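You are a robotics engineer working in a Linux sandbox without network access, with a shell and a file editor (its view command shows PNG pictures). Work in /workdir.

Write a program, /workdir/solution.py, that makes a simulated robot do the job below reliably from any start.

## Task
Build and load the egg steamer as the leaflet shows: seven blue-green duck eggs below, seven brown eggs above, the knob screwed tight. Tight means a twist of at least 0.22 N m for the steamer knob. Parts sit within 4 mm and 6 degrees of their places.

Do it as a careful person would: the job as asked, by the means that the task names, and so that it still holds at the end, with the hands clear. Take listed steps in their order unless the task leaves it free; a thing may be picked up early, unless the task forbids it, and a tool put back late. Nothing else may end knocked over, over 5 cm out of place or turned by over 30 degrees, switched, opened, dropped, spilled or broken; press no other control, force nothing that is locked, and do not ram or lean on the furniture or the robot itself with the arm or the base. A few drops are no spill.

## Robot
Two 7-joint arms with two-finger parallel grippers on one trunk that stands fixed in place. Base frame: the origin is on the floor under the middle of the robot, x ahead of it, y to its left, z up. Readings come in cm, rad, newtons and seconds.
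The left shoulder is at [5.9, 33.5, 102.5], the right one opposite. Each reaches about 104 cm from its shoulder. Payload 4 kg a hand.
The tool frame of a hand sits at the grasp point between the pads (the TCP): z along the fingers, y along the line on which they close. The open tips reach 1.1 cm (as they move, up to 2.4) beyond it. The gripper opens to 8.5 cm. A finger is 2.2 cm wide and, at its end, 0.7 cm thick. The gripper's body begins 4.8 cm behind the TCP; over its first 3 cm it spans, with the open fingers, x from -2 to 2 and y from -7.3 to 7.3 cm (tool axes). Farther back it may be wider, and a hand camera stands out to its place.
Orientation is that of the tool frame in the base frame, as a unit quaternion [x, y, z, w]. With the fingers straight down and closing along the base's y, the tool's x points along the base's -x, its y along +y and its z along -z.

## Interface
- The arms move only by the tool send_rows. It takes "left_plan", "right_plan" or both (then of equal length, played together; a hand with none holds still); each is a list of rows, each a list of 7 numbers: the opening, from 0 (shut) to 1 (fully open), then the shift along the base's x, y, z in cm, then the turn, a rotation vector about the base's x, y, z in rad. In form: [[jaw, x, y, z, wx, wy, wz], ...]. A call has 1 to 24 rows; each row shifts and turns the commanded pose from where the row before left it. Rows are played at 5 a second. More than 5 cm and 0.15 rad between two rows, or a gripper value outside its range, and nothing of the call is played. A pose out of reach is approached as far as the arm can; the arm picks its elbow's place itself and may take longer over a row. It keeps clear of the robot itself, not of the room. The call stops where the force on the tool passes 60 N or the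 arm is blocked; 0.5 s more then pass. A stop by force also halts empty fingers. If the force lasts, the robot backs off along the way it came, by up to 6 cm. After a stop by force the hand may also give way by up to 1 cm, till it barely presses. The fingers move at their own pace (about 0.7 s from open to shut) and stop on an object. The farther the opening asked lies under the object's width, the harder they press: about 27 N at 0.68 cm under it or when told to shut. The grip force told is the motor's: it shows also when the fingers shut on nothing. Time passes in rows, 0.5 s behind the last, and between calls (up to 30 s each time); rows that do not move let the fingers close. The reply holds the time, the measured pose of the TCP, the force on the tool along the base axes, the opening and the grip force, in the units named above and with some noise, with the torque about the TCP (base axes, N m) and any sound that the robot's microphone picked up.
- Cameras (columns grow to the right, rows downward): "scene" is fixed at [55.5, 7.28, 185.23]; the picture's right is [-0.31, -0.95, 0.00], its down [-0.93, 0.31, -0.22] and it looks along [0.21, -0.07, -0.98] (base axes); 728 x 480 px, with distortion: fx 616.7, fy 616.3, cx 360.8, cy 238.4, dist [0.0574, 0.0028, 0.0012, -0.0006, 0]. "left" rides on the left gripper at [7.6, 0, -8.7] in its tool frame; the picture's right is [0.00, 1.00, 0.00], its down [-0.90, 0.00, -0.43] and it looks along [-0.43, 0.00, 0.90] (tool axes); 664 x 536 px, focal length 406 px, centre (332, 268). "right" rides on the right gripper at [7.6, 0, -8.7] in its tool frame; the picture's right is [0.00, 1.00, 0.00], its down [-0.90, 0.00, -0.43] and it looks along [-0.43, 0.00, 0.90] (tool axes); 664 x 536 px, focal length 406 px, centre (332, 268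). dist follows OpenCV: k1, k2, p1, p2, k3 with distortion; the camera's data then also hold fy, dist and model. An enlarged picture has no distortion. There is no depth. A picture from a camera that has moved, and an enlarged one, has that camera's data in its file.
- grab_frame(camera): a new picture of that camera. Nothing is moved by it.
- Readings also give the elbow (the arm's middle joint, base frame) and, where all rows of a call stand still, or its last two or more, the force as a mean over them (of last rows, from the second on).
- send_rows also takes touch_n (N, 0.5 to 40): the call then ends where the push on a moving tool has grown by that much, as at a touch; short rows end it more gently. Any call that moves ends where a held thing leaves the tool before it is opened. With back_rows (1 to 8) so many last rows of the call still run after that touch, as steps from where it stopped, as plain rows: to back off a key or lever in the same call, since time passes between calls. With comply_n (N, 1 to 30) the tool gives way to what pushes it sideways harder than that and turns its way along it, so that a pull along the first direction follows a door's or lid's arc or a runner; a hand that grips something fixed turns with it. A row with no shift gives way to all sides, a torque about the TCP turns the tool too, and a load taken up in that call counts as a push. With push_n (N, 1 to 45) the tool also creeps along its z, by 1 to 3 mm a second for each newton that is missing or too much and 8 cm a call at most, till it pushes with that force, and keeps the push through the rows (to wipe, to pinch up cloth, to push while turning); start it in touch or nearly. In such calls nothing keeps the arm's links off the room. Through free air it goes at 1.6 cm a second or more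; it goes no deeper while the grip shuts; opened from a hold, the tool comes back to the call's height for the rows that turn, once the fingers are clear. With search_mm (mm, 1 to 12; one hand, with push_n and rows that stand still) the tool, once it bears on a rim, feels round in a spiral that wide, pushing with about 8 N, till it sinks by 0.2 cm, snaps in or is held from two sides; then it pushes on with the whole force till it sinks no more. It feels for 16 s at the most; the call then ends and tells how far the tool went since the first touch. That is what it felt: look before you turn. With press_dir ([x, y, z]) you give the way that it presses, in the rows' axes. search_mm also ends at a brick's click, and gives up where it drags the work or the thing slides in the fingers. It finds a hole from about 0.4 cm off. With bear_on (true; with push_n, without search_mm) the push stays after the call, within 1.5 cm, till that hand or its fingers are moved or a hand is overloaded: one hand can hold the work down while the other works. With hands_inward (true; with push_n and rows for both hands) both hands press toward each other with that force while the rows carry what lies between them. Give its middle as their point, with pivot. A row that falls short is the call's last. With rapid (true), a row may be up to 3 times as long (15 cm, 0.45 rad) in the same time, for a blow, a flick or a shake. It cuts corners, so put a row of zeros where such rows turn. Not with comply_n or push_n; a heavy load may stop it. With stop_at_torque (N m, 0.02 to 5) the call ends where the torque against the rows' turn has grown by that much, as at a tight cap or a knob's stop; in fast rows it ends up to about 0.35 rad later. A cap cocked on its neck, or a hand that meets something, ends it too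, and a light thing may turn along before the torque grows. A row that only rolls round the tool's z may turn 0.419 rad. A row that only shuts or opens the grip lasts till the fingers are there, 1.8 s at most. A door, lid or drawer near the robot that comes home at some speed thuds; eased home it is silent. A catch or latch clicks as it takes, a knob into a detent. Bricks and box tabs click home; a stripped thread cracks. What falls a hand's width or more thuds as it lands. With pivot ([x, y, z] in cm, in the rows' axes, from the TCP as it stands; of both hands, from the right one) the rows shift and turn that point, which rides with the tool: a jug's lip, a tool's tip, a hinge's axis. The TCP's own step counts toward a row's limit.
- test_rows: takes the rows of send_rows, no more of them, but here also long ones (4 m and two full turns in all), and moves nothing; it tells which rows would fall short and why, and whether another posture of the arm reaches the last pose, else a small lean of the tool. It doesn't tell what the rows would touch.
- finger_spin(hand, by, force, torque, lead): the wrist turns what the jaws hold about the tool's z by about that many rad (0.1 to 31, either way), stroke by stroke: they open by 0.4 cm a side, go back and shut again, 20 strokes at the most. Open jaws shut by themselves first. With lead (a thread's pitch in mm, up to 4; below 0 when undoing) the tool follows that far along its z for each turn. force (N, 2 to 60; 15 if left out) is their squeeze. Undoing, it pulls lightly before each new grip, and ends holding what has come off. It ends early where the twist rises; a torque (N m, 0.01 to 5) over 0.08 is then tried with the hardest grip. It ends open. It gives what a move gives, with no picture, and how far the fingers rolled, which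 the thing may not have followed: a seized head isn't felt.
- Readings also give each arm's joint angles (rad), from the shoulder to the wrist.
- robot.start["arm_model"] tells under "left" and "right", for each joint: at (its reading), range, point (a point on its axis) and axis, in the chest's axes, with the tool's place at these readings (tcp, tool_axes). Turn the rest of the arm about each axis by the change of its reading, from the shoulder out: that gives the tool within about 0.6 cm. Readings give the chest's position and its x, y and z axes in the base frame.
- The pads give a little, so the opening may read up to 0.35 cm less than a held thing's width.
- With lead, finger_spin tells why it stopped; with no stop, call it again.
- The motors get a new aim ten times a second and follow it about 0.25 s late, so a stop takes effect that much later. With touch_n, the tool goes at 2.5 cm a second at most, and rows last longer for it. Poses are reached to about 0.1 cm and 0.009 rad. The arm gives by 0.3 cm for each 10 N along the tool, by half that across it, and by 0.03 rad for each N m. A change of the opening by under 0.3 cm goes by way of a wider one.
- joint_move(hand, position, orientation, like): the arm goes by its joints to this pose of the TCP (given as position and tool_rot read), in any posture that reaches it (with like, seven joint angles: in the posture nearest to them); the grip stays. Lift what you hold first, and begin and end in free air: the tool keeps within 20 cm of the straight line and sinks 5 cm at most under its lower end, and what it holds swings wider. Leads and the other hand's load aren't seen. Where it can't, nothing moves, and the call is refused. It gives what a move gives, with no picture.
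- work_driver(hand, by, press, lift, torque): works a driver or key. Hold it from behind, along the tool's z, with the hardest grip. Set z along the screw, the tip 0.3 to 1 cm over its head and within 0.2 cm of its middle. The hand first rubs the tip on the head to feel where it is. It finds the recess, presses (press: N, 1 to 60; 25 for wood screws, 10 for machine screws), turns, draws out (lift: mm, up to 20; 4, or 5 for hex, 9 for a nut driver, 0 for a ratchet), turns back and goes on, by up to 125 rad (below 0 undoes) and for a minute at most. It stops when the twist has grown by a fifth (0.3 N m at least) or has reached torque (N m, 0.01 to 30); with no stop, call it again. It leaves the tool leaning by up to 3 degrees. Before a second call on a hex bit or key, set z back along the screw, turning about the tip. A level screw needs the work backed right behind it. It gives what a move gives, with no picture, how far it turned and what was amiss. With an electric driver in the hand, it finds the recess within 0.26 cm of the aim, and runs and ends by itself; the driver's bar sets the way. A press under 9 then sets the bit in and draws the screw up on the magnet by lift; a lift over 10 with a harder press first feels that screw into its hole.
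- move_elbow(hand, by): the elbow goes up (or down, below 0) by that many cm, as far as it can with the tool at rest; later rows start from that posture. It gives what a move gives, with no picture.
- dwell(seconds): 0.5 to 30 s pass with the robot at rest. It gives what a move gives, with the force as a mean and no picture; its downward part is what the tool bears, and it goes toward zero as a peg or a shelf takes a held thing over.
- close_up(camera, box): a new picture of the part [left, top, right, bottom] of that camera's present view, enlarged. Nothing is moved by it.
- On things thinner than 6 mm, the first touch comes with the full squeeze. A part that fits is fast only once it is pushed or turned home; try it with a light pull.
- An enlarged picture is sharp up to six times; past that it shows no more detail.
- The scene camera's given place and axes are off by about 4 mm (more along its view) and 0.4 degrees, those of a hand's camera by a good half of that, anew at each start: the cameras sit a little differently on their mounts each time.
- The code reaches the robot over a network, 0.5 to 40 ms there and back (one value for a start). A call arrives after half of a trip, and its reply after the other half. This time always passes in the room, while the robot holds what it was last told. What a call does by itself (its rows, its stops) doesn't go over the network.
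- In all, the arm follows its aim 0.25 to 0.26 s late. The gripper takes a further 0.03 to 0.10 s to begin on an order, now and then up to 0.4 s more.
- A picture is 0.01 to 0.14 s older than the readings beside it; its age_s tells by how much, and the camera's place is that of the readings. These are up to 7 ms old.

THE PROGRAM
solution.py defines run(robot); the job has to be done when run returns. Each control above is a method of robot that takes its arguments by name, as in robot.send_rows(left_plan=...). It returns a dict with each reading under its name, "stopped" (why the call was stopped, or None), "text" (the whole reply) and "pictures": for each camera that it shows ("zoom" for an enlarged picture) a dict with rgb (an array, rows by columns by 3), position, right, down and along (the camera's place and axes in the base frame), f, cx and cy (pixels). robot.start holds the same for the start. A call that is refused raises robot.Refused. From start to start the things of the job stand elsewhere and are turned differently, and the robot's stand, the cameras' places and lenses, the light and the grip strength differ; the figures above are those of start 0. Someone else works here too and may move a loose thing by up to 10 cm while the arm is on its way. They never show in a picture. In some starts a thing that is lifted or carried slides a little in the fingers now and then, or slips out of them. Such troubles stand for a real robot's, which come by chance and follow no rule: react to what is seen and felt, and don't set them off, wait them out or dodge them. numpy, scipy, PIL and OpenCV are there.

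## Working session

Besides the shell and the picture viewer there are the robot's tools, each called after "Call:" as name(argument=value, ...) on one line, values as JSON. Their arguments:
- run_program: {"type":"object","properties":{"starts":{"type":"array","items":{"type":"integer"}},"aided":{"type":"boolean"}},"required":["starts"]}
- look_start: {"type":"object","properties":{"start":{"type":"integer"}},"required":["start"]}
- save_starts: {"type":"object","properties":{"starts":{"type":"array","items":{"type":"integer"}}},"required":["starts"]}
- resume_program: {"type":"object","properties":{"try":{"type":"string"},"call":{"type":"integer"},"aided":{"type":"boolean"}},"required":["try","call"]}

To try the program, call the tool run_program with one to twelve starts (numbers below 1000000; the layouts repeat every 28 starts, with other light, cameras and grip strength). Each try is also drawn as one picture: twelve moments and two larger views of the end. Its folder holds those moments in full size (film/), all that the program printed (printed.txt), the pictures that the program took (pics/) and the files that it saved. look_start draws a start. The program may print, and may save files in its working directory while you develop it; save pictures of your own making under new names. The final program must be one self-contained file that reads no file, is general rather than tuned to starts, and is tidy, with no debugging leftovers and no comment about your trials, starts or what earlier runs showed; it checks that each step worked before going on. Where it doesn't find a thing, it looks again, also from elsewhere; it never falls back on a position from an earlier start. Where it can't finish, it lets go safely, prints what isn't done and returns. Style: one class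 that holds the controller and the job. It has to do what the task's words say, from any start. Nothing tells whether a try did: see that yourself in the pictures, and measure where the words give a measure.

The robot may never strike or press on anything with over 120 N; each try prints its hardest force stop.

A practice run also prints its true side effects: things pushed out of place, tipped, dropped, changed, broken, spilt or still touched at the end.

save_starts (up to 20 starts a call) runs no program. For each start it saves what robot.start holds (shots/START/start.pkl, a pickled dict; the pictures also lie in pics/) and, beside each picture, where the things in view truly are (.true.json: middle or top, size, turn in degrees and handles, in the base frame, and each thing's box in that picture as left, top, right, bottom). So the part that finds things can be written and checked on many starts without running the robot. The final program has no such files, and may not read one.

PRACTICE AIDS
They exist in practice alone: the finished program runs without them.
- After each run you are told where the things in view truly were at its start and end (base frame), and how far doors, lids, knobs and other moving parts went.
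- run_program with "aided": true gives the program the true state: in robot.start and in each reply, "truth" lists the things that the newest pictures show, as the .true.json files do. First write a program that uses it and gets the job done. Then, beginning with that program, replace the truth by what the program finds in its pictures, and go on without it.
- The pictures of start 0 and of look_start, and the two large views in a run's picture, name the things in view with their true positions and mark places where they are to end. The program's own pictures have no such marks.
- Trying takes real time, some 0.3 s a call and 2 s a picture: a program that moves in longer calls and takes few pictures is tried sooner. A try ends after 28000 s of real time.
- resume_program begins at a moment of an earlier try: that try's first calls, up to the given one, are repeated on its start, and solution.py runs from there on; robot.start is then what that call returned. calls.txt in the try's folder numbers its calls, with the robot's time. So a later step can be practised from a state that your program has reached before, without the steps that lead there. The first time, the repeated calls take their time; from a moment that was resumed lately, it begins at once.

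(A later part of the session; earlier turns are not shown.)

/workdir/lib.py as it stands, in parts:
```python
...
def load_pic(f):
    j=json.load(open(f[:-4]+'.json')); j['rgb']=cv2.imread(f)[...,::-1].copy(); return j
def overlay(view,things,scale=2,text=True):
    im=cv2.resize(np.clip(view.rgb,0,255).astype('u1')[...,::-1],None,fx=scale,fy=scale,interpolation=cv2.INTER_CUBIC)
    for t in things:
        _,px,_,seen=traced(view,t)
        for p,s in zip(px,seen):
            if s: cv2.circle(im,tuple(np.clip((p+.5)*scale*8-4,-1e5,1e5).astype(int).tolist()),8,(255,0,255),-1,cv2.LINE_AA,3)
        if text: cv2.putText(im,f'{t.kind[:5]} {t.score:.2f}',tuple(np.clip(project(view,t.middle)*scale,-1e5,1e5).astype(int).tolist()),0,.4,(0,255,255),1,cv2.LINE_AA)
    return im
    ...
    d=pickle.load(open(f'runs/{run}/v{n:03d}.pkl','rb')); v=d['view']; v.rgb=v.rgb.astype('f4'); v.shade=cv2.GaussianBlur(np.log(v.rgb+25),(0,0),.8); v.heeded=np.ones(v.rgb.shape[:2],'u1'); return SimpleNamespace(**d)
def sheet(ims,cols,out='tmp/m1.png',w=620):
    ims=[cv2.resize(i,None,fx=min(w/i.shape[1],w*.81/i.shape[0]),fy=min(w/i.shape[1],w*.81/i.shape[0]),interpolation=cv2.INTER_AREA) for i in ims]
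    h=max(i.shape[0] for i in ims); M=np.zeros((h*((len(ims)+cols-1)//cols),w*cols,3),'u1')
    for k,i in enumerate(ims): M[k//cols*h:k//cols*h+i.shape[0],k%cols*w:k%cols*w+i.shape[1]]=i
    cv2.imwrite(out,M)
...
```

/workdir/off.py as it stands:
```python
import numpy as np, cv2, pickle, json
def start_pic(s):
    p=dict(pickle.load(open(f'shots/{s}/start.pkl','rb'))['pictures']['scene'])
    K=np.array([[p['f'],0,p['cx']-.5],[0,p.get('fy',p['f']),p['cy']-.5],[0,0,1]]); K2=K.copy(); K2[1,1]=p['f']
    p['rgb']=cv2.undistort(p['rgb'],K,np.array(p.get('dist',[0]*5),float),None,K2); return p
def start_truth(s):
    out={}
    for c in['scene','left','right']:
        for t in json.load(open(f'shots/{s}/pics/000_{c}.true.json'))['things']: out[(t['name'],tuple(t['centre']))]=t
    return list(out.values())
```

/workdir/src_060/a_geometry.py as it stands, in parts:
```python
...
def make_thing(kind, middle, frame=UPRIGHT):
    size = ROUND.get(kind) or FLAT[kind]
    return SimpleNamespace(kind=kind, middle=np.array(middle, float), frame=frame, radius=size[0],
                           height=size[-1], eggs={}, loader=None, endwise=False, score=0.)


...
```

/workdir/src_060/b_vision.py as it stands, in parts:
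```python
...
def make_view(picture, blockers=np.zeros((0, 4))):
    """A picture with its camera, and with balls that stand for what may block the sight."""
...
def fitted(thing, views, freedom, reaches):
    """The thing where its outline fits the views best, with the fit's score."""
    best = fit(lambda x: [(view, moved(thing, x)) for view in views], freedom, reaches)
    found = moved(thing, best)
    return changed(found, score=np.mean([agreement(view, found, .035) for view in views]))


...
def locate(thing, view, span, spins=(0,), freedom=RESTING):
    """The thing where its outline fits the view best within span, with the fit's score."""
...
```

Call:
run_program(starts=[1008,1010,1013,1016,1019,1022,1025,1027,1029,1031,1034,1035], aided=false)

```text
start 1008: the program ran to its end; ended at 1147 s after 643 calls; force stops 0; side effects: none; picture: runs/060_start1008/film.png
truly, at the start (base frame, cm): steamer foot middle [85.1, 2.9, 83.1], turned -99.0 degrees; short spacer middle [64.8, 8.6, 75.9], turned -87.0 degrees; duck egg middle [63.1, 38.2, 77.8], turned 7.0 degrees; duck egg middle [62.9, 32.0, 77.8], turned -11.0 degrees; duck egg middle [62.7, 25.8, 77.8], turned 7.0 degrees; duck egg middle [62.5, 19.6, 77.8], turned 22.0 degrees; duck egg middle [68.6, 34.9, 77.9], turned 5.0 degrees; duck egg middle [68.4, 28.7, 77.8], turned 178.0 degrees; duck egg middle [68.2, 22.5, 77.9], turned -8.0 degrees; egg plate middle [87.5, 29.3, 75.0], turned 8.0 degrees; long spacer middle [70.0, -10.2, 76.7], turned 82.0 degrees; hen egg middle [63.0, -20.5, 77.4], turned 86.0 degrees; hen egg middle [62.5, -26.7, 77.5], turned -47.0 degrees; hen egg middle [62.1, -32.9, 77.5], turned 39.0 degrees; hen egg middle [61.7, -39.1, 77.4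], turned -151.0 degrees; hen egg middle [68.3, -24.0, 77.5], turned 16.0 degrees
truly, at the end (base frame, cm): steamer foot middle [85.2, 2.9, 83.1], turned -99.0 degrees; short spacer middle [85.3, 2.9, 75.9], turned -109.0 degrees; duck egg middle [88.1, -3.3, 78.7], turned -178.0 degrees; duck egg middle [90.5, 7.0, 78.7], turned -8.0 degrees; duck egg middle [85.2, 9.6, 78.7], turned 157.0 degrees; duck egg middle [79.9, 7.2, 78.7], turned 111.0 degrees; duck egg middle [78.5, 1.4, 78.7], turned 149.0 degrees; duck egg middle [91.7, 1.3, 78.7], turned -41.0 degrees; egg plate middle [85.1, 2.9, 78.0], turned -78.0 degrees; long spacer middle [85.2, 2.8, 81.7], turned -37.0 degrees; hen egg middle [82.2, -3.2, 85.8], turned 164.0 degrees; hen egg middle [88.1, -3.2, 85.8], turned 21.0 degrees; hen egg middle [90.5, 7.1, 85.8], turned 173.0 degrees; hen egg middle [85.2, 9.7, 85.9], turned 41.0 degrees; hen egg middle [91.8, 1.4, 85.8], turned -9.0 degrees; hen egg middle [79.9, 7.2, 85.9], turned 78.0 degrees
The steamer is built.

start 1010: the program ran to its end; ended at 1268 s after 706 calls; force stops 0; side effects: none; picture: runs/060_start1010/film.png
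truly, at the start (base frame, cm): steamer foot middle [82.8, 5.4, 83.1], turned -84.0 degrees; short spacer middle [57.5, 29.0, 75.1], turned -120.0 degrees; duck egg middle [63.1, 40.8, 77.8], turned 9.0 degrees; duck egg middle [63.1, 34.6, 77.8], turned -9.0 degrees; duck egg middle [63.1, 28.4, 77.8], turned 9.0 degrees; duck egg middle [63.1, 22.2, 77.8], turned 24.0 degrees; duck egg middle [68.7, 37.7, 77.9], turned 6.0 degrees; duck egg middle [68.7, 31.5, 77.8], turned 180.0 degrees; duck egg middle [68.7, 25.3, 77.9], turned -6.0 degrees; egg plate middle [84.7, 32.2, 75.0], turned -98.0 degrees; long spacer middle [68.0, 13.5, 76.7], turned -178.0 degrees; hen egg middle [64.5, -14.4, 77.4], turned 101.0 degrees; hen egg middle [65.8, -20.5, 77.5], turned -31.0 degrees; hen egg middle [67.0, -26.6, 77.5], turned 55.0 degrees; hen egg middle [68.3, -32.6, 77.4], turned -135.0 degrees; hen egg middle [70.6, -16.3, 77.5], turned 31.0 degrees
truly, at the end (base frame, cm): steamer foot middle [82.8, 5.4, 83.1], turned -84.0 degrees; short spacer middle [82.8, 5.3, 75.9], turned -57.0 degrees; duck egg middle [85.8, -0.7, 78.7], turned -166.0 degrees; duck egg middle [82.6, 12.1, 78.7], turned 141.0 degrees; duck egg middle [77.3, 9.5, 78.7], turned 136.0 degrees; egg plate middle [82.7, 5.3, 78.0], turned 130.0 degrees; long spacer middle [82.8, 5.3, 81.7], turned 25.0 degrees; hen egg middle [80.0, -0.8, 85.8], turned -164.0 degrees; hen egg middle [85.9, -0.6, 85.8], turned -149.0 degrees; hen egg middle [87.9, 9.8, 85.8], turned 38.0 degrees; hen egg middle [82.5, 12.2, 85.8], turned -16.0 degrees; hen egg middle [89.4, 4.1, 85.8], turned -23.0 degrees; hen egg middle [77.3, 9.5, 85.8], turned -46.0 degrees; hen egg middle [76.2, 3.7, 85.9], turned -119.0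 degrees; egg plate middle [82.7, 5.4, 85.5], turned -178.0 degrees; grip sleeve middle [82.8, 5.3, 88.7], turned 110.0 degrees
Setback: the plate does not reach its seat.
The steamer is built.

start 1013: the program ran to its end; ended at 1125 s after 626 calls; force stops 0; side effects: none; picture: runs/060_start1013/film.png
truly, at the start (base frame, cm): steamer foot middle [80.5, 6.0, 83.1], turned 89.0 degrees; short spacer middle [66.8, 1.0, 75.1], turned -50.0 degrees; duck egg middle [59.8, 44.7, 77.8], turned 3.0 degrees; duck egg middle [59.2, 38.5, 77.8], turned -14.0 degrees; duck egg middle [58.6, 32.3, 77.8], turned 4.0 degrees; duck egg middle [58.1, 26.2, 77.8], turned 19.0 degrees; duck egg middle [65.1, 41.1, 77.9], turned 1.0 degrees; duck egg middle [64.5, 34.9, 77.8], turned 175.0 degrees; duck egg middle [63.9, 28.7, 77.9], turned -12.0 degrees; egg plate middle [82.9, 36.3, 75.0], turned 96.0 degrees; long spacer middle [60.9, 9.8, 77.5], turned -31.0 degrees; hen egg middle [61.6, -12.1, 77.4], turned 85.0 degrees; hen egg middle [61.2, -18.3, 77.5], turned -47.0 degrees; hen egg middle [60.7, -24.5, 77.5], turned 39.0 degrees; hen egg middle [60.3, -30.7, 77.4], turned -151.0 degrees; hen egg middle [67.0, -15.6, 77.5], turned 15.0 degrees
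truly, at the end (base frame, cm): steamer foot middle [80.5, 5.9, 83.1], turned 89.0 degrees; short spacer middle [80.6, 5.9, 75.9], turned 24.0 degrees; duck egg middle [77.6, -0.2, 78.7], turned -140.0 degrees; duck egg middle [83.4, -0.2, 78.7], turned 49.0 degrees; duck egg middle [85.8, 10.1, 78.7], turned 149.0 degrees; duck egg middle [80.5, 12.7, 78.7], turned 106.0 degrees; duck egg middle [75.2, 10.1, 78.7], turned -178.0 degrees; duck egg middle [73.9, 4.4, 78.7], turned 144.0 degrees; duck egg middle [87.1, 4.4, 78.8], turned -6.0 degrees; egg plate middle [80.5, 5.9, 78.0], turned -26.0 degrees; long spacer middle [80.6, 5.9, 81.7], turned -123.0 degrees; hen egg middle [77.6, -0.1, 85.8], turned -166.0 degrees; hen egg middle [85.8, 10.3, 85.8], turned -17.0 degrees; hen egg middle [87.1, 4.5, 85.8], turned 10.0 degrees; hen egg middle [83.5, -0.1, 85.8], turned 179.0 degrees; hen egg middle [73.9, 4.5, 85.8], turned -119.0 degrees
The steamer is built.

start 1016: the program ran to its end; ended at 1147 s after 632 calls; force stops 0; side effects: none; picture: runs/060_start1016/film.png
truly, at the start (base frame, cm): steamer foot middle [80.9, -5.8, 83.1], turned -85.0 degrees; short spacer middle [59.0, -6.6, 75.9], turned 32.0 degrees; duck egg middle [58.1, 25.8, 77.8], turned 9.0 degrees; duck egg middle [58.1, 19.6, 77.8], turned -9.0 degrees; duck egg middle [58.1, 13.4, 77.8], turned 9.0 degrees; duck egg middle [58.1, 7.2, 77.8], turned 24.0 degrees; duck egg middle [63.7, 22.7, 77.9], turned 6.0 degrees; duck egg middle [63.7, 16.5, 77.8], turned 180.0 degrees; duck egg middle [63.7, 10.3, 77.9], turned -6.0 degrees; egg plate middle [79.6, 21.7, 75.0], turned 7.0 degrees; long spacer middle [64.1, 33.1, 76.7], turned -16.0 degrees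; hen egg middle [58.0, -30.7, 77.4], turned 92.0 degrees; hen egg middle [58.2, -36.9, 77.5], turned -41.0 degrees; hen egg middle [58.4, -43.1, 77.5], turned 45.0 degrees; hen egg middle [58.7, -49.3, 77.4], turned -144.0 degrees; hen egg middle [63.7, -33.6, 77.5], turned 22.0 degrees
truly, at the end (base frame, cm): steamer foot middle [80.8, -5.8, 83.1], turned -85.0 degrees; short spacer middle [80.9, -5.9, 75.9], turned 85.0 degrees; duck egg middle [86.7, -2.4, 78.7], turned -102.0 degrees; duck egg middle [82.9, -12.4, 78.7], turned 158.0 degrees; duck egg middle [87.2, -8.3, 78.7], turned -59.0 degrees; duck egg middle [81.8, 0.8, 78.7], turned 95.0 degrees; duck egg middle [76.1, -0.9, 78.7], turned -36.0 degrees; duck egg middle [74.0, -6.4, 78.7], turned -174.0 degrees; duck egg middle [77.0, -11.5, 78.7], turned -119.0 degrees; egg plate middle [80.8, -5.9, 78.0], turned -85.0 degrees; long spacer middle [80.9, -5.9, 81.7], turned -164.0 degrees; hen egg middle [77.1, -11.5, 85.8], turned -148.0 degrees; hen egg middle [83.0, -12.3, 85.8], turned -13.0 degrees; hen egg middle [86.7, -2.3, 85.8], turned -24.0 degrees; hen egg middle [81.7, 0.9, 85.8], turned 63.0 degrees; hen egg middle [87.2, -8.2, 85.8], turned 122.0 degrees
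Setback: the right hand did not get where it was sent.
The steamer is built.

start 1019: the program ran to its end; ended at 1149 s after 649 calls; force stops 0; side effects: none; picture: runs/060_start1019/film.png
truly, at the start (base frame, cm): steamer foot middle [76.7, 0.6, 83.1], turned -177.0 degrees; short spacer middle [62.5, 6.8, 74.9], turned -89.0 degrees; duck egg middle [61.8, 39.8, 77.8], turned 8.0 degrees; duck egg middle [61.7, 33.6, 77.8], turned -10.0 degrees; duck egg middle [61.6, 27.4, 77.8], turned 8.0 degrees; duck egg middle [61.5, 21.2, 77.8], turned 23.0 degrees; duck egg middle [67.3, 36.6, 77.9], turned 6.0 degrees; duck egg middle [67.2, 30.4, 77.8], turned 179.0 degrees; duck egg middle [67.1, 24.2, 77.9], turned -7.0 degrees; egg plate middle [87.2, 28.7, 75.0], turned 6.0 degrees; long spacer middle [63.1, -4.8, 76.7], turned 17.0 degrees; hen egg middle [56.7, -19.8, 77.4], turned 94.0 degrees; hen egg middle [57.2, -26.0, 77.5], turned -38.0 degrees; hen egg middle [57.7, -32.2, 77.5], turned 48.0 degrees; hen egg middle [58.2, -38.3, 77.4], turned -142.0 degrees; hen egg middle [62.5, -22.4, 77.5], turned 24.0 degrees
truly, at the end (base frame, cm): steamer foot middle [76.7, 0.6, 83.1], turned -177.0 degrees; short spacer middle [76.8, 0.6, 75.9], turned -91.0 degrees; duck egg middle [73.4, -5.3, 78.8], turned -163.0 degrees; duck egg middle [79.3, -5.7, 78.7], turned -163.0 degrees; duck egg middle [82.3, 4.5, 78.7], turned -50.0 degrees; duck egg middle [77.2, 7.4, 78.7], turned -11.0 degrees; duck egg middle [71.7, 5.2, 78.7], turned 113.0 degrees; duck egg middle [70.0, -0.5, 78.7], turned 176.0 degrees; duck egg middle [83.2, -1.3, 78.7], turned -25.0 degrees; egg plate middle [76.7, 0.6, 78.0], turned -81.0 degrees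; long spacer middle [76.8, 0.6, 81.7], turned -34.0 degrees; hen egg middle [73.4, -5.2, 85.8], turned 79.0 degrees; hen egg middle [79.3, -5.6, 85.9], turned 18.0 degrees; hen egg middle [82.3, 4.6, 85.8], turned -6.0 degrees; hen egg middle [77.2, 7.4, 85.8], turned 127.0 degrees; hen egg middle [83.2, -1.3, 85.8], turned -38.0 degrees
The steamer is built.

start 1022: the program ran to its end; ended at 1160 s after 659 calls; force stops 0; side effects: none; picture: runs/060_start1022/film.png
truly, at the start (base frame, cm): steamer foot middle [86.5, 0.9, 83.1], turned 96.0 degrees; short spacer middle [57.2, 19.1, 75.1], turned -16.0 degrees; duck egg middle [63.2, 35.5, 77.8], turned 12.0 degrees; duck egg middle [63.7, 29.3, 77.8], turned -5.0 degrees; duck egg middle [64.1, 23.1, 77.8], turned 13.0 degrees; duck egg middle [64.5, 16.9, 77.8], turned 28.0 degrees; duck egg middle [69.0, 32.7, 77.9], turned 10.0 degrees; duck egg middle [69.4, 26.5, 77.8], turned -176.0 degrees; duck egg middle [69.9, 20.4, 77.9], turned -3.0 degrees; egg plate middle [86.3, 28.2, 75.0], turned 173.0 degrees; long spacer middle [72.3, 2.8, 76.7], turned -92.0 degrees; hen egg middle [64.2, -19.0, 77.4], turned 104.0 degrees; hen egg middle [65.7, -25.1, 77.5], turned -29.0 degrees; hen egg middle [67.2, -31.1, 77.5], turned 57.0 degrees; hen egg middle [68.7, -37.1, 77.4], turned -133.0 degrees; hen egg middle [70.4, -20.7, 77.5], turned 34.0 degrees
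truly, at the end (base frame, cm): steamer foot middle [86.4, 1.0, 83.1], turned 96.0 degrees; short spacer middle [86.5, 0.9, 75.9], turned 13.0 degrees; duck egg middle [91.9, 4.9, 78.7], turned 6.0 degrees; duck egg middle [93.0, -0.9, 78.7], turned -29.0 degrees; duck egg middle [89.1, -5.3, 78.7], turned -33.0 degrees; duck egg middle [86.7, 7.7, 78.8], turned 120.0 degrees; duck egg middle [81.3, 5.4, 78.7], turned 153.0 degrees; duck egg middle [79.8, -0.3, 78.7], turned -170.0 degrees; duck egg middle [83.2, -5.1, 78.7], turned -110.0 degrees; egg plate middle [86.4, 0.9, 78.0], turned 75.0 degrees; long spacer middle [86.5, 0.9, 81.7], turned 156.0 degrees; hen egg middle [83.3, -5.0, 85.8], turned -114.0 degrees; hen egg middle [89.1, -5.2, 85.8], turned -32.0 degrees; hen egg middle [91.9, 5.0, 85.8], turned 121.0 degrees; hen egg middle [86.7, 7.8, 85.8], turned 51.0 degrees; hen egg middle [93.0, -0.8, 85.8], turned -28.0 degrees
The steamer is built.

start 1025: the program ran to its end; ended at 1143 s after 629 calls; force stops 0; side effects: none; picture: runs/060_start1025/film.png
truly, at the start (base frame, cm): steamer foot middle [82.8, -10.0, 83.1], turned -76.0 degrees; short spacer middle [54.1, -3.7, 75.1], turned -134.0 degrees; duck egg middle [57.1, 30.0, 77.8], turned 7.0 degrees; duck egg middle [56.9, 23.8, 77.8], turned -9.0 degrees; duck egg middle [56.7, 17.6, 77.8], turned 7.0 degrees; duck egg middle [56.5, 11.4, 77.8], turned 26.0 degrees; duck egg middle [62.6, 26.7, 77.9], turned 4.0 degrees; duck egg middle [62.4, 20.5, 77.8], turned 177.0 degrees; duck egg middle [62.2, 14.3, 77.9], turned -7.0 degrees; egg plate middle [80.3, 27.5, 75.0], turned -22.0 degrees; long spacer middle [59.7, 5.6, 74.9], turned -180.0 degrees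; hen egg middle [63.4, -32.5, 77.4], turned 72.0 degrees; hen egg middle [61.5, -38.4, 77.5], turned -61.0 degrees; hen egg middle [59.6, -44.3, 77.5], turned 25.0 degrees; hen egg middle [57.7, -50.2, 77.4], turned -164.0 degrees; hen egg middle [67.8, -37.2, 77.5], turned 2.0 degrees
truly, at the end (base frame, cm): steamer foot middle [82.8, -10.0, 83.1], turned -76.0 degrees; short spacer middle [82.9, -10.1, 75.9], turned -79.0 degrees; duck egg middle [78.1, -5.1, 78.7], turned -23.0 degrees; duck egg middle [84.8, -16.5, 78.7], turned 99.0 degrees; duck egg middle [88.7, -6.6, 78.7], turned 151.0 degrees; duck egg middle [83.8, -3.3, 78.7], turned 144.0 degrees; duck egg middle [76.0, -10.6, 78.7], turned -166.0 degrees; duck egg middle [79.0, -15.7, 78.8], turned -119.0 degrees; duck egg middle [89.1, -12.5, 78.7], turned -24.0 degrees; egg plate middle [82.8, -10.0, 78.0], turned -85.0 degrees; long spacer middle [82.8, -10.1, 81.7], turned 136.0 degrees; hen egg middle [79.1, -15.6, 85.8], turned -177.0 degrees; hen egg middle [88.6, -6.5, 85.8], turned 64.0 degrees; hen egg middle [89.2, -12.3, 85.8], turned -45.0 degrees; hen egg middle [84.9, -16.4, 85.8], turned 173.0 degrees; hen egg middle [83.7, -3.2, 85.8], turned -67.0 degrees
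The steamer is built.

start 1027: the program ran to its end; ended at 1221 s after 643 calls; force stops 0; side effects: none; picture: runs/060_start1027/film.png
truly, at the start (base frame, cm): steamer foot middle [74.8, 12.0, 83.1], turned -88.0 degrees; short spacer middle [52.1, 31.7, 75.1], turned -88.0 degrees; duck egg middle [57.8, 46.2, 77.8], turned 10.0 degrees; duck egg middle [57.9, 40.0, 77.8], turned -8.0 degrees; duck egg middle [58.1, 33.8, 77.8], turned 10.0 degrees; duck egg middle [58.2, 27.6, 77.8], turned 25.0 degrees; duck egg middle [63.4, 43.2, 77.9], turned 8.0 degrees; duck egg middle [63.6, 37.0, 77.8], turned -179.0 degrees; duck egg middle [63.7, 30.8, 77.9], turned -5.0 degrees; egg plate middle [84.9, 35.1, 75.0], turned 6.0 degrees; long spacer middle [52.9, 10.5, 76.7], turned 80.0 degrees; hen egg middle [57.2, -11.5, 77.4], turned 87.0 degrees; hen egg middle [56.9, -17.7, 77.5], turned -46.0 degrees; hen egg middle [56.6, -23.9, 77.5], turned 40.0 degrees; hen egg middle [56.3, -30.1, 77.4], turned -149.0 degrees; hen egg middle [62.6, -14.9, 77.5], turned 17.0 degrees
truly, at the end (base frame, cm): steamer foot middle [74.8, 11.9, 83.1], turned -88.0 degrees; short spacer middle [74.8, 11.9, 75.9], turned -30.0 degrees; duck egg middle [72.3, 5.6, 78.7], turned -20.0 degrees; duck egg middle [78.2, 6.0, 78.7], turned -127.0 degrees; duck egg middle [79.8, 16.5, 78.7], turned 122.0 degrees; duck egg middle [74.3, 18.6, 78.8], turned 93.0 degrees; duck egg middle [69.2, 15.7, 78.7], turned 46.0 degrees; duck egg middle [68.3, 9.9, 78.7], turned -151.0 degrees; duck egg middle [81.5, 10.9, 78.7], turned -64.0 degrees; egg plate middle [74.8, 11.9, 78.0], turned -73.0 degrees; long spacer middle [74.8, 11.9, 81.7], turned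 -6.0 degrees; hen egg middle [72.3, 5.6, 85.8], turned -123.0 degrees; hen egg middle [78.2, 6.1, 85.8], turned -49.0 degrees; hen egg middle [79.7, 16.6, 85.8], turned -34.0 degrees; hen egg middle [74.3, 18.8, 85.8], turned 57.0 degrees; hen egg middle [81.5, 11.0, 85.8], turned -20.0 degrees
The steamer is built.

start 1029: the program ran to its end; ended at 1164 s after 645 calls; force stops 0; side effects: none; picture: runs/060_start1029/film.png
truly, at the start (base frame, cm): steamer foot middle [85.7, 5.8, 83.1], turned 177.0 degrees; short spacer middle [72.1, 17.0, 75.1], turned 39.0 degrees; duck egg middle [61.1, 44.4, 77.8], turned 8.0 degrees; duck egg middle [61.0, 38.2, 77.8], turned -9.0 degrees; duck egg middle [61.0, 32.0, 77.8], turned 9.0 degrees; duck egg middle [61.0, 25.8, 77.8], turned 24.0 degrees; duck egg middle [66.6, 41.3, 77.9], turned 6.0 degrees; duck egg middle [66.6, 35.1, 77.8], turned 180.0 degrees; duck egg middle [66.6, 28.9, 77.9], turned -7.0 degrees; egg plate middle [85.6, 35.9, 75.0], turned -134.0 degrees; long spacer middle [69.5, -8.8, 76.7], turned -62.0 degrees; hen egg middle [62.7, -17.6, 77.4], turned 90.0 degrees; hen egg middle [62.8, -23.8, 77.5], turned -42.0 degrees; hen egg middle [62.9, -30.0, 77.5], turned 44.0 degrees; hen egg middle [63.0, -36.2, 77.4], turned -146.0 degrees; hen egg middle [68.4, -20.6, 77.5], turned 20.0 degrees
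truly, at the end (base frame, cm): steamer foot middle [85.7, 5.8, 83.1], turned 177.0 degrees; short spacer middle [85.8, 5.8, 75.9], turned 57.0 degrees; duck egg middle [82.9, -0.4, 78.7], turned -151.0 degrees; duck egg middle [88.7, -0.3, 78.7], turned -113.0 degrees; duck egg middle [91.0, 10.1, 78.7], turned -56.0 degrees; duck egg middle [85.6, 12.5, 78.8], turned -55.0 degrees; duck egg middle [80.4, 9.9, 78.8], turned -171.0 degrees; duck egg middle [79.1, 4.2, 78.8], turned -163.0 degrees; duck egg middle [92.3, 4.4, 78.7], turned -53.0 degrees; egg plate middle [85.7, 5.7, 78.0], turned 129.0 degrees; long spacer middle [85.8, 5.7, 81.7], turned -132.0 degrees; hen egg middle [82.9, -0.4, 85.8], turned -127.0 degrees; hen egg middle [88.8, -0.2, 85.8], turned -18.0 degrees; hen egg middle [90.9, 10.2, 85.8], turned -42.0 degrees; hen egg middle [85.6, 12.6, 85.8], turned 116.0 degrees; hen egg middle [92.4, 4.5, 85.8], turned -38.0 degrees
The steamer is built.

start 1031: the program ran to its end; ended at 1132 s after 627 calls; force stops 0; side effects: none; picture: runs/060_start1031/film.png
truly, at the start (base frame, cm): steamer foot middle [81.1, 1.1, 83.1], turned -87.0 degrees; short spacer middle [54.4, 2.8, 75.1], turned -165.0 degrees; duck egg middle [57.8, 33.5, 77.8], turned 11.0 degrees; duck egg middle [58.1, 27.3, 77.8], turned -6.0 degrees; duck egg middle [58.4, 21.1, 77.8], turned 12.0 degrees; duck egg middle [58.7, 14.9, 77.8], turned 27.0 degrees; duck egg middle [63.5, 30.6, 77.9], turned 9.0 degrees; duck egg middle [63.8, 24.4, 77.8], turned -177.0 degrees; duck egg middle [64.1, 18.2, 77.9], turned -4.0 degrees; egg plate middle [81.9, 27.1, 75.0], turned -91.0 degrees; long spacer middle [69.6, -11.0, 74.9], turned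 85.0 degrees; hen egg middle [61.7, -27.7, 77.4], turned 85.0 degrees; hen egg middle [61.2, -33.8, 77.5], turned -47.0 degrees; hen egg middle [60.8, -40.0, 77.5], turned 39.0 degrees; hen egg middle [60.3, -46.2, 77.4], turned -151.0 degrees; hen egg middle [67.0, -31.2, 77.5], turned 15.0 degrees
truly, at the end (base frame, cm): steamer foot middle [81.1, 1.0, 83.1], turned -87.0 degrees; short spacer middle [81.2, 1.0, 75.9], turned -164.0 degrees; duck egg middle [83.6, -5.3, 78.7], turned -40.0 degrees; duck egg middle [77.7, -4.9, 78.7], turned 40.0 degrees; duck egg middle [86.7, 4.8, 78.8], turned 125.0 degrees; duck egg middle [81.6, 7.8, 78.7], turned 134.0 degrees; duck egg middle [76.1, 5.6, 78.7], turned 46.0 degrees; duck egg middle [74.4, 0.0, 78.7], turned -153.0 degrees; duck egg middle [87.6, -0.9, 78.7], turned -51.0 degrees; egg plate middle [81.1, 1.0, 78.0], turned 176.0 degrees; long spacer middle [81.1, 1.0, 81.7], turned 136.0 degrees; hen egg middle [77.8, -4.9, 85.8], turned 59.0 degrees; hen egg middle [83.7, -5.2, 85.8], turned 23.0 degrees; hen egg middle [86.6, 5.0, 85.8], turned 43.0 degrees; hen egg middle [81.5, 7.9, 85.8], turned 125.0 degrees; hen egg middle [87.6, -0.8, 85.8], turned -45.0 degrees
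The steamer is built.

start 1034: the program ran to its end; ended at 1215 s after 674 calls; force stops 0; side effects: none; picture: runs/060_start1034/film.png
truly, at the start (base frame, cm): steamer foot middle [86.5, -3.3, 83.1], turned 102.0 degrees; short spacer middle [69.5, -6.1, 75.9], turned 14.0 degrees; duck egg middle [63.3, 35.6, 77.8], turned 19.0 degrees; duck egg middle [64.4, 29.5, 77.8], turned 1.0 degrees; duck egg middle [65.5, 23.4, 77.8], turned 19.0 degrees; duck egg middle [66.7, 17.3, 77.8], turned 34.0 degrees; duck egg middle [69.4, 33.5, 77.9], turned 17.0 degrees; duck egg middle [70.5, 27.4, 77.8], turned -170.0 degrees; duck egg middle [71.6, 21.3, 77.9], turned 4.0 degrees; egg plate middle [89.5, 23.1, 75.0], turned 94.0 degrees; long spacer middle [59.9, -12.7, 76.7], turned 6.0 degrees; hen egg middle [63.5, -24.1, 77.4], turned 97.0 degrees; hen egg middle [64.2, -30.3, 77.5], turned -36.0 degrees; hen egg middle [65.0, -36.4, 77.5], turned 50.0 degrees; hen egg middle [65.8, -42.6, 77.4], turned -139.0 degrees; hen egg middle [69.4, -26.5, 77.5], turned 27.0 degrees
truly, at the end (base frame, cm): steamer foot middle [86.5, -3.3, 83.1], turned 102.0 degrees; short spacer middle [86.5, -3.4, 75.9], turned 13.0 degrees; duck egg middle [91.9, 0.6, 78.7], turned 49.0 degrees; duck egg middle [89.1, -9.6, 78.7], turned -141.0 degrees; duck egg middle [93.0, -5.2, 78.7], turned -65.0 degrees; duck egg middle [86.8, 3.4, 78.7], turned 161.0 degrees; duck egg middle [81.3, 1.1, 78.7], turned -13.0 degrees; duck egg middle [79.7, -4.6, 78.7], turned -25.0 degrees; duck egg middle [83.3, -9.3, 78.7], turned -125.0 degrees; egg plate middle [86.4, -3.4, 78.0], turned 23.0 degrees; long spacer middle [86.5, -3.4, 81.7], turned -96.0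 degrees; hen egg middle [83.2, -9.3, 85.8], turned -144.0 degrees; hen egg middle [89.1, -9.6, 85.8], turned -127.0 degrees; hen egg middle [92.0, 0.7, 85.8], turned -36.0 degrees; hen egg middle [86.8, 3.5, 85.8], turned 39.0 degrees; hen egg middle [93.0, -5.1, 85.8], turned -22.0 degrees
The steamer is built.

start 1035: the program ran to its end; ended at 1215 s after 725 calls; force stops 0; side effects: none; picture: runs/060_start1035/film.png
truly, at the start (base frame, cm): steamer foot middle [91.6, -4.1, 83.1], turned -113.0 degrees; short spacer middle [63.1, -8.5, 75.1], turned -37.0 degrees; duck egg middle [68.1, 30.8, 77.8], turned 9.0 degrees; duck egg middle [68.1, 24.6, 77.8], turned -9.0 degrees; duck egg middle [68.1, 18.4, 77.8], turned 9.0 degrees; duck egg middle [68.1, 12.2, 77.8], turned 24.0 degrees; duck egg middle [73.7, 27.7, 77.9], turned 6.0 degrees; duck egg middle [73.7, 21.5, 77.8], turned 180.0 degrees; duck egg middle [73.7, 15.3, 77.9], turned -6.0 degrees; egg plate middle [92.8, 25.9, 75.0], turned -84.0 degrees; long spacer middle [62.0, 18.5, 76.7], turned 179.0 degrees; hen egg middle [66.1, -24.5, 77.4], turned 88.0 degrees; hen egg middle [65.9, -30.7, 77.5], turned -44.0 degrees; hen egg middle [65.8, -36.9, 77.5], turned 41.0 degrees; hen egg middle [65.6, -43.1, 77.4], turned -148.0 degrees; hen egg middle [71.6, -27.8, 77.5], turned 18.0 degrees
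truly, at the end (base frame, cm): steamer foot middle [91.5, -4.1, 83.1], turned -113.0 degrees; short spacer middle [91.6, -4.1, 75.9], turned 1.0 degrees; duck egg middle [97.1, -0.2, 78.7], turned 89.0 degrees; duck egg middle [98.0, -6.0, 78.7], turned -2.0 degrees; duck egg middle [94.1, -10.4, 78.7], turned -14.0 degrees; duck egg middle [91.9, 2.7, 78.8], turned 101.0 degrees; duck egg middle [86.4, 0.4, 78.7], turned 159.0 degrees; duck egg middle [84.8, -5.2, 78.7], turned -124.0 degrees; duck egg middle [88.2, -10.0, 78.7], turned -69.0 degrees; egg plate middle [91.5, -4.1, 78.0], turned 177.0 degrees; long spacer middle [91.6, -4.1, 81.7], turned 89.0 degrees; hen egg middle [88.2, -9.9, 85.8], turned -150.0 degrees; hen egg middle [94.0, -10.4, 85.8], turned 4.0 degrees; hen egg middle [97.1, -0.2, 85.8], turned -11.0 degrees; hen egg middle [92.0, 2.8, 85.8], turned 46.0 degrees; hen egg middle [98.0, -6.0, 85.8], turned 86.0 degrees
The steamer is built.
```

```bash
cd /workdir; ls runs/060_start1008 runs/060_start1008/film; ls runs/060_start1008/pics | tail -4; tail -22 runs/060_start1008/calls.txt | cut -c1-260; python3 -c "
from PIL import Image; print(Image.open('runs/060_start1008/film.png').size)"
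```

```text
runs/060_start1008:
calls.txt
film
film.png
pics
printed.txt
solution.py

runs/060_start1008/film:
00_0s.png
01_45s.png
02_91s.png
03_153s.png
04_216s.png
05_300s.png
06_373s.png
07_517s.png
08_712s.png
09_880s.png
10_1032s.png
11_1147s.png
574_zoom.json
574_zoom.png
695_zoom.json
695_zoom.png
622 1120.8 s send_rows
623 1122.5 s send_rows
624 1123.4 s send_rows
625 1124.3 s send_rows
626 1126.0 s send_rows
627 1126.9 s send_rows
628 1127.8 s send_rows
629 1128.8 s send_rows
630 1129.7 s send_rows
631 1130.7 s send_rows
632 1133.2 s send_rows
633 1134.9 s send_rows
634 1136.0 s send_rows
635 1136.9 s send_rows
636 1137.9 s send_rows
637 1138.8 s send_rows
638 1139.7 s send_rows
639 1141.4 s send_rows
640 1142.4 s dwell
641 1142.4 s close_up
642 1142.8 s test_rows
643 1146.8 s send_rows
(1280, 1000)
```

View /workdir/runs/060_start1016/film.png

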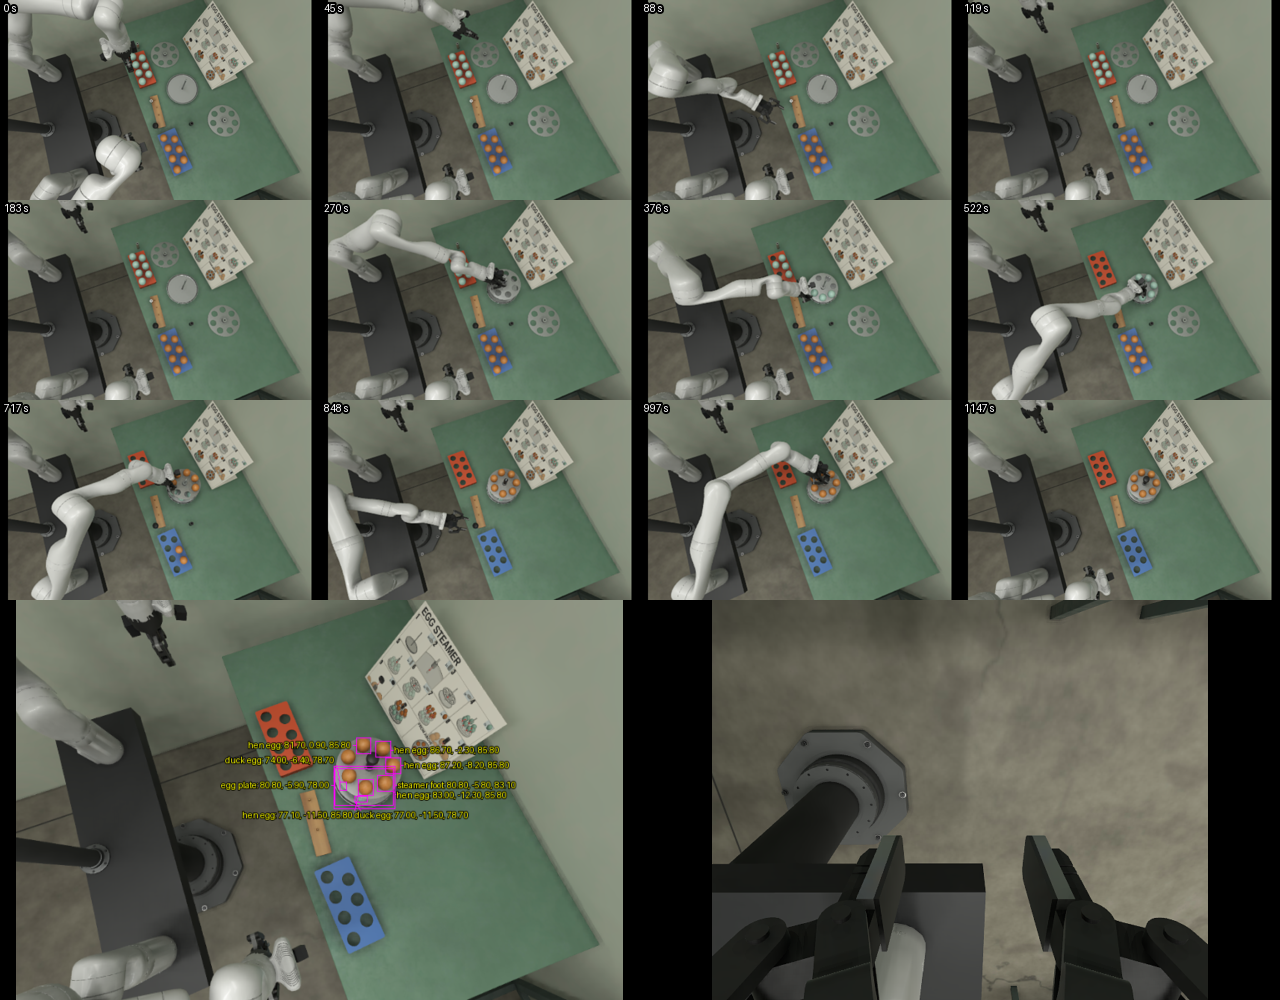

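```bash
cd /workdir; cat > tmp/t_e.py <<'EOF'
import sys
from lib import *
foot={1008:(85.2,2.9),1010:(82.8,5.4),1013:(80.5,5.9),1016:(80.8,-5.8),1019:(76.7,.6),1022:(86.4,1.0),1025:(82.8,-10),1027:(74.8,11.9),1029:(85.7,5.8),1031:(81.1,1.0),1034:(86.5,-3.3),1035:(91.5,-4.1)}
ims=[];ends=[]
for s,xy in foot.items():
    d=f'runs/060_start{s}'
    f=sorted(glob.glob(d+'/pics/*_zoom.png'),key=lambda f:int(os.path.basename(f).split('_')[0]))[-1]
    v=make_view(load_pic(f))
    k=locate(make_thing('knob',(*xy,92.1)),v,.8)
    k2=fitted(k,[v],np.array([1,1,1,.001,.001,.001]),[.2,.1,.1])
    print(s,os.path.basename(f),'knob',k2.middle,round(k2.score,2))
    ims.append(overlay(v,[],1)); ends.append(cv2.imread(sorted(glob.glob(d+'/film/11_*'))[0]))
    for i in (ims[-1],ends[-1]): cv2.putText(i,str(s),(10,30),0,1,(0,255,255),2)
sheet(ims,4,'tmp/m1.png',480); sheet(ends,4,'tmp/m2.png',500)
EOF
./py tmp/t_e.py
```

```text
1008 695_zoom.png knob [85.43  2.96 92.09] 0.84
1010 761_zoom.png knob [82.86  5.34 92.01] 0.85
1013 678_zoom.png knob [80.28  5.87 92.44] 0.85
1016 684_zoom.png knob [80.68 -6.08 92.55] 0.86
1019 703_zoom.png knob [76.38  0.34 92.34] 0.83
1022 712_zoom.png knob [86.59  1.13 91.94] 0.88
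1025 682_zoom.png knob [ 82.99 -10.16  91.95] 0.83
1027 697_zoom.png knob [74.74 12.07 92.09] 0.82
1029 699_zoom.png knob [85.74  5.65 92.08] 0.86
1031 680_zoom.png knob [81.29  1.2  92.17] 0.86
1034 729_zoom.png knob [86.54 -3.15 91.96] 0.79
1035 782_zoom.png knob [91.52 -3.93 91.72] 0.83
```

View /workdir/tmp/m1.png

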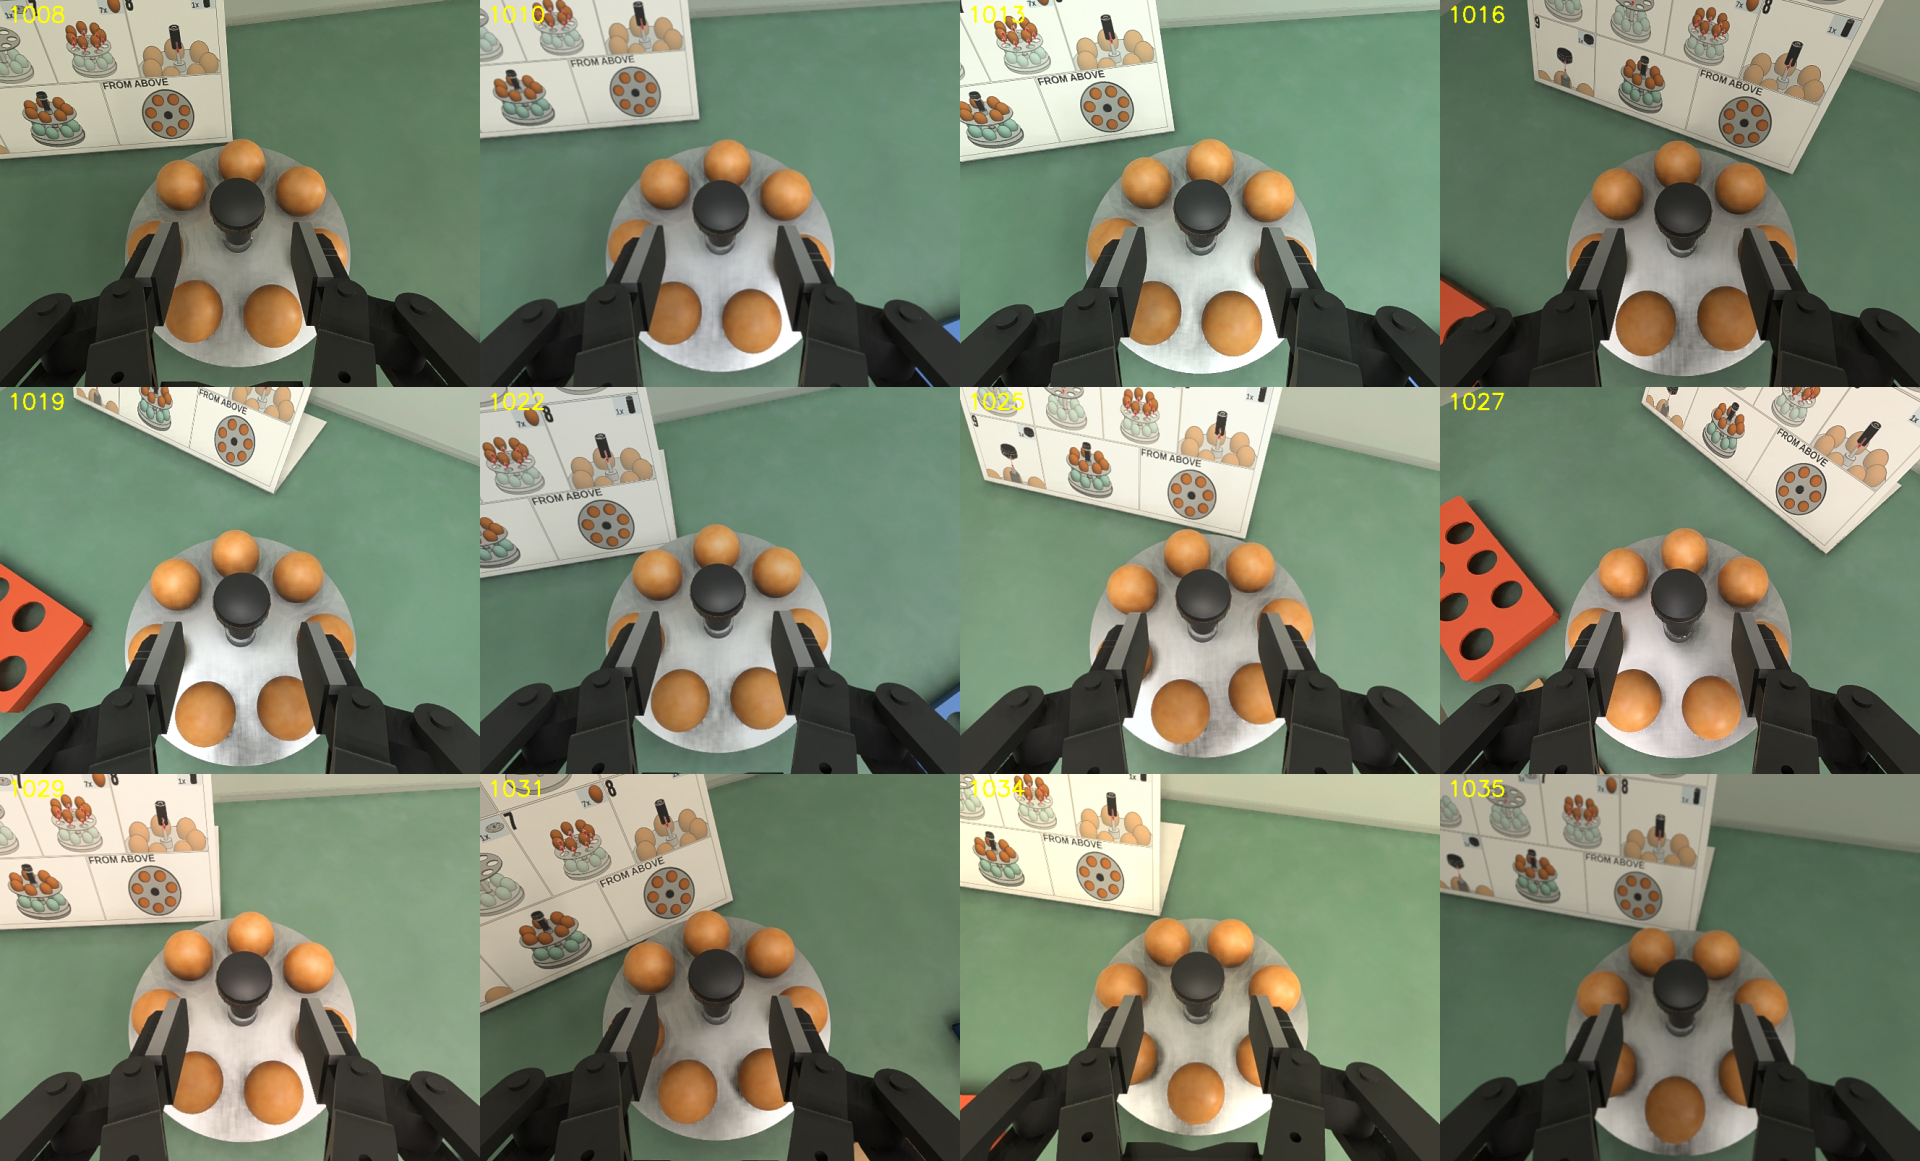

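View /workdir/tmp/m2.png

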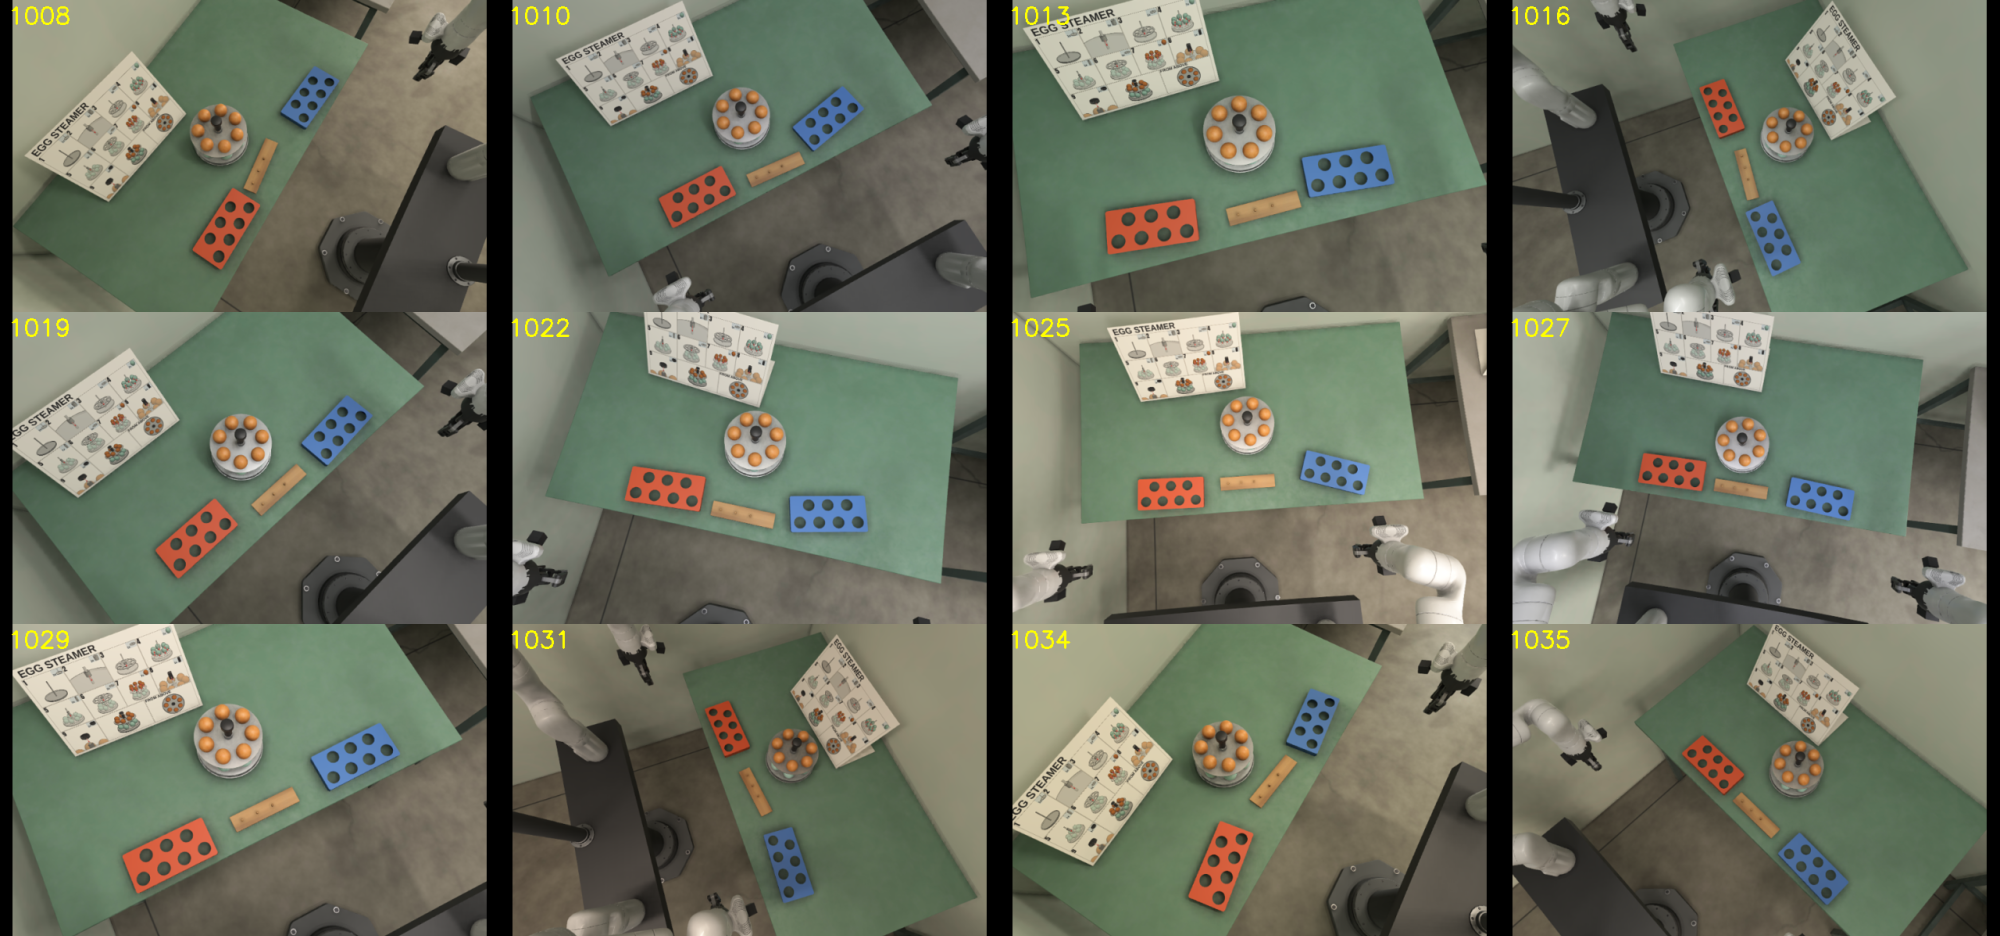

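```bash
cd /workdir; cmp solution.py tmp/final_v3.py && cat > solution.py <<'EOF'
import numpy as np


def run(robot):
    s = robot.start
    hand = max(('left', 'right'), key=lambda h: s[h + '_position'][0])
    truth = robot.grab_frame(camera=hand)['truth'] + robot.grab_frame(camera='scene')['truth']
    for t in truth:
        if 'egg' not in t['name'] or 'plate' in t['name']:
            print(t['name'], t['centre'], 'tilt', t['tilt'])
    knob = next(t['centre'] for t in truth if 'knob' in t['name'])
    lever = (np.array(s[hand + '_position']) - knob) / 100
    print(hand, 'width', s[hand + '_gripper_width'], 'twist',
          s[hand + '_wrist_torque'][2] + np.cross(lever, s[hand + '_wrist_force'])[2])
EOF
tail -8 runs/060_start1016/calls.txt; tail -8 runs/060_start1013/calls.txt
```

```text
625 1138.8 s send_rows
626 1139.7 s send_rows
627 1140.6 s send_rows
628 1142.3 s send_rows
629 1143.3 s dwell
630 1143.3 s close_up
631 1143.7 s test_rows
632 1147.4 s send_rows
619 1116.1 s send_rows
620 1117.0 s send_rows
621 1117.9 s send_rows
622 1119.6 s send_rows
623 1120.7 s dwell
624 1120.7 s close_up
625 1121.0 s test_rows
626 1124.8 s send_rows
```

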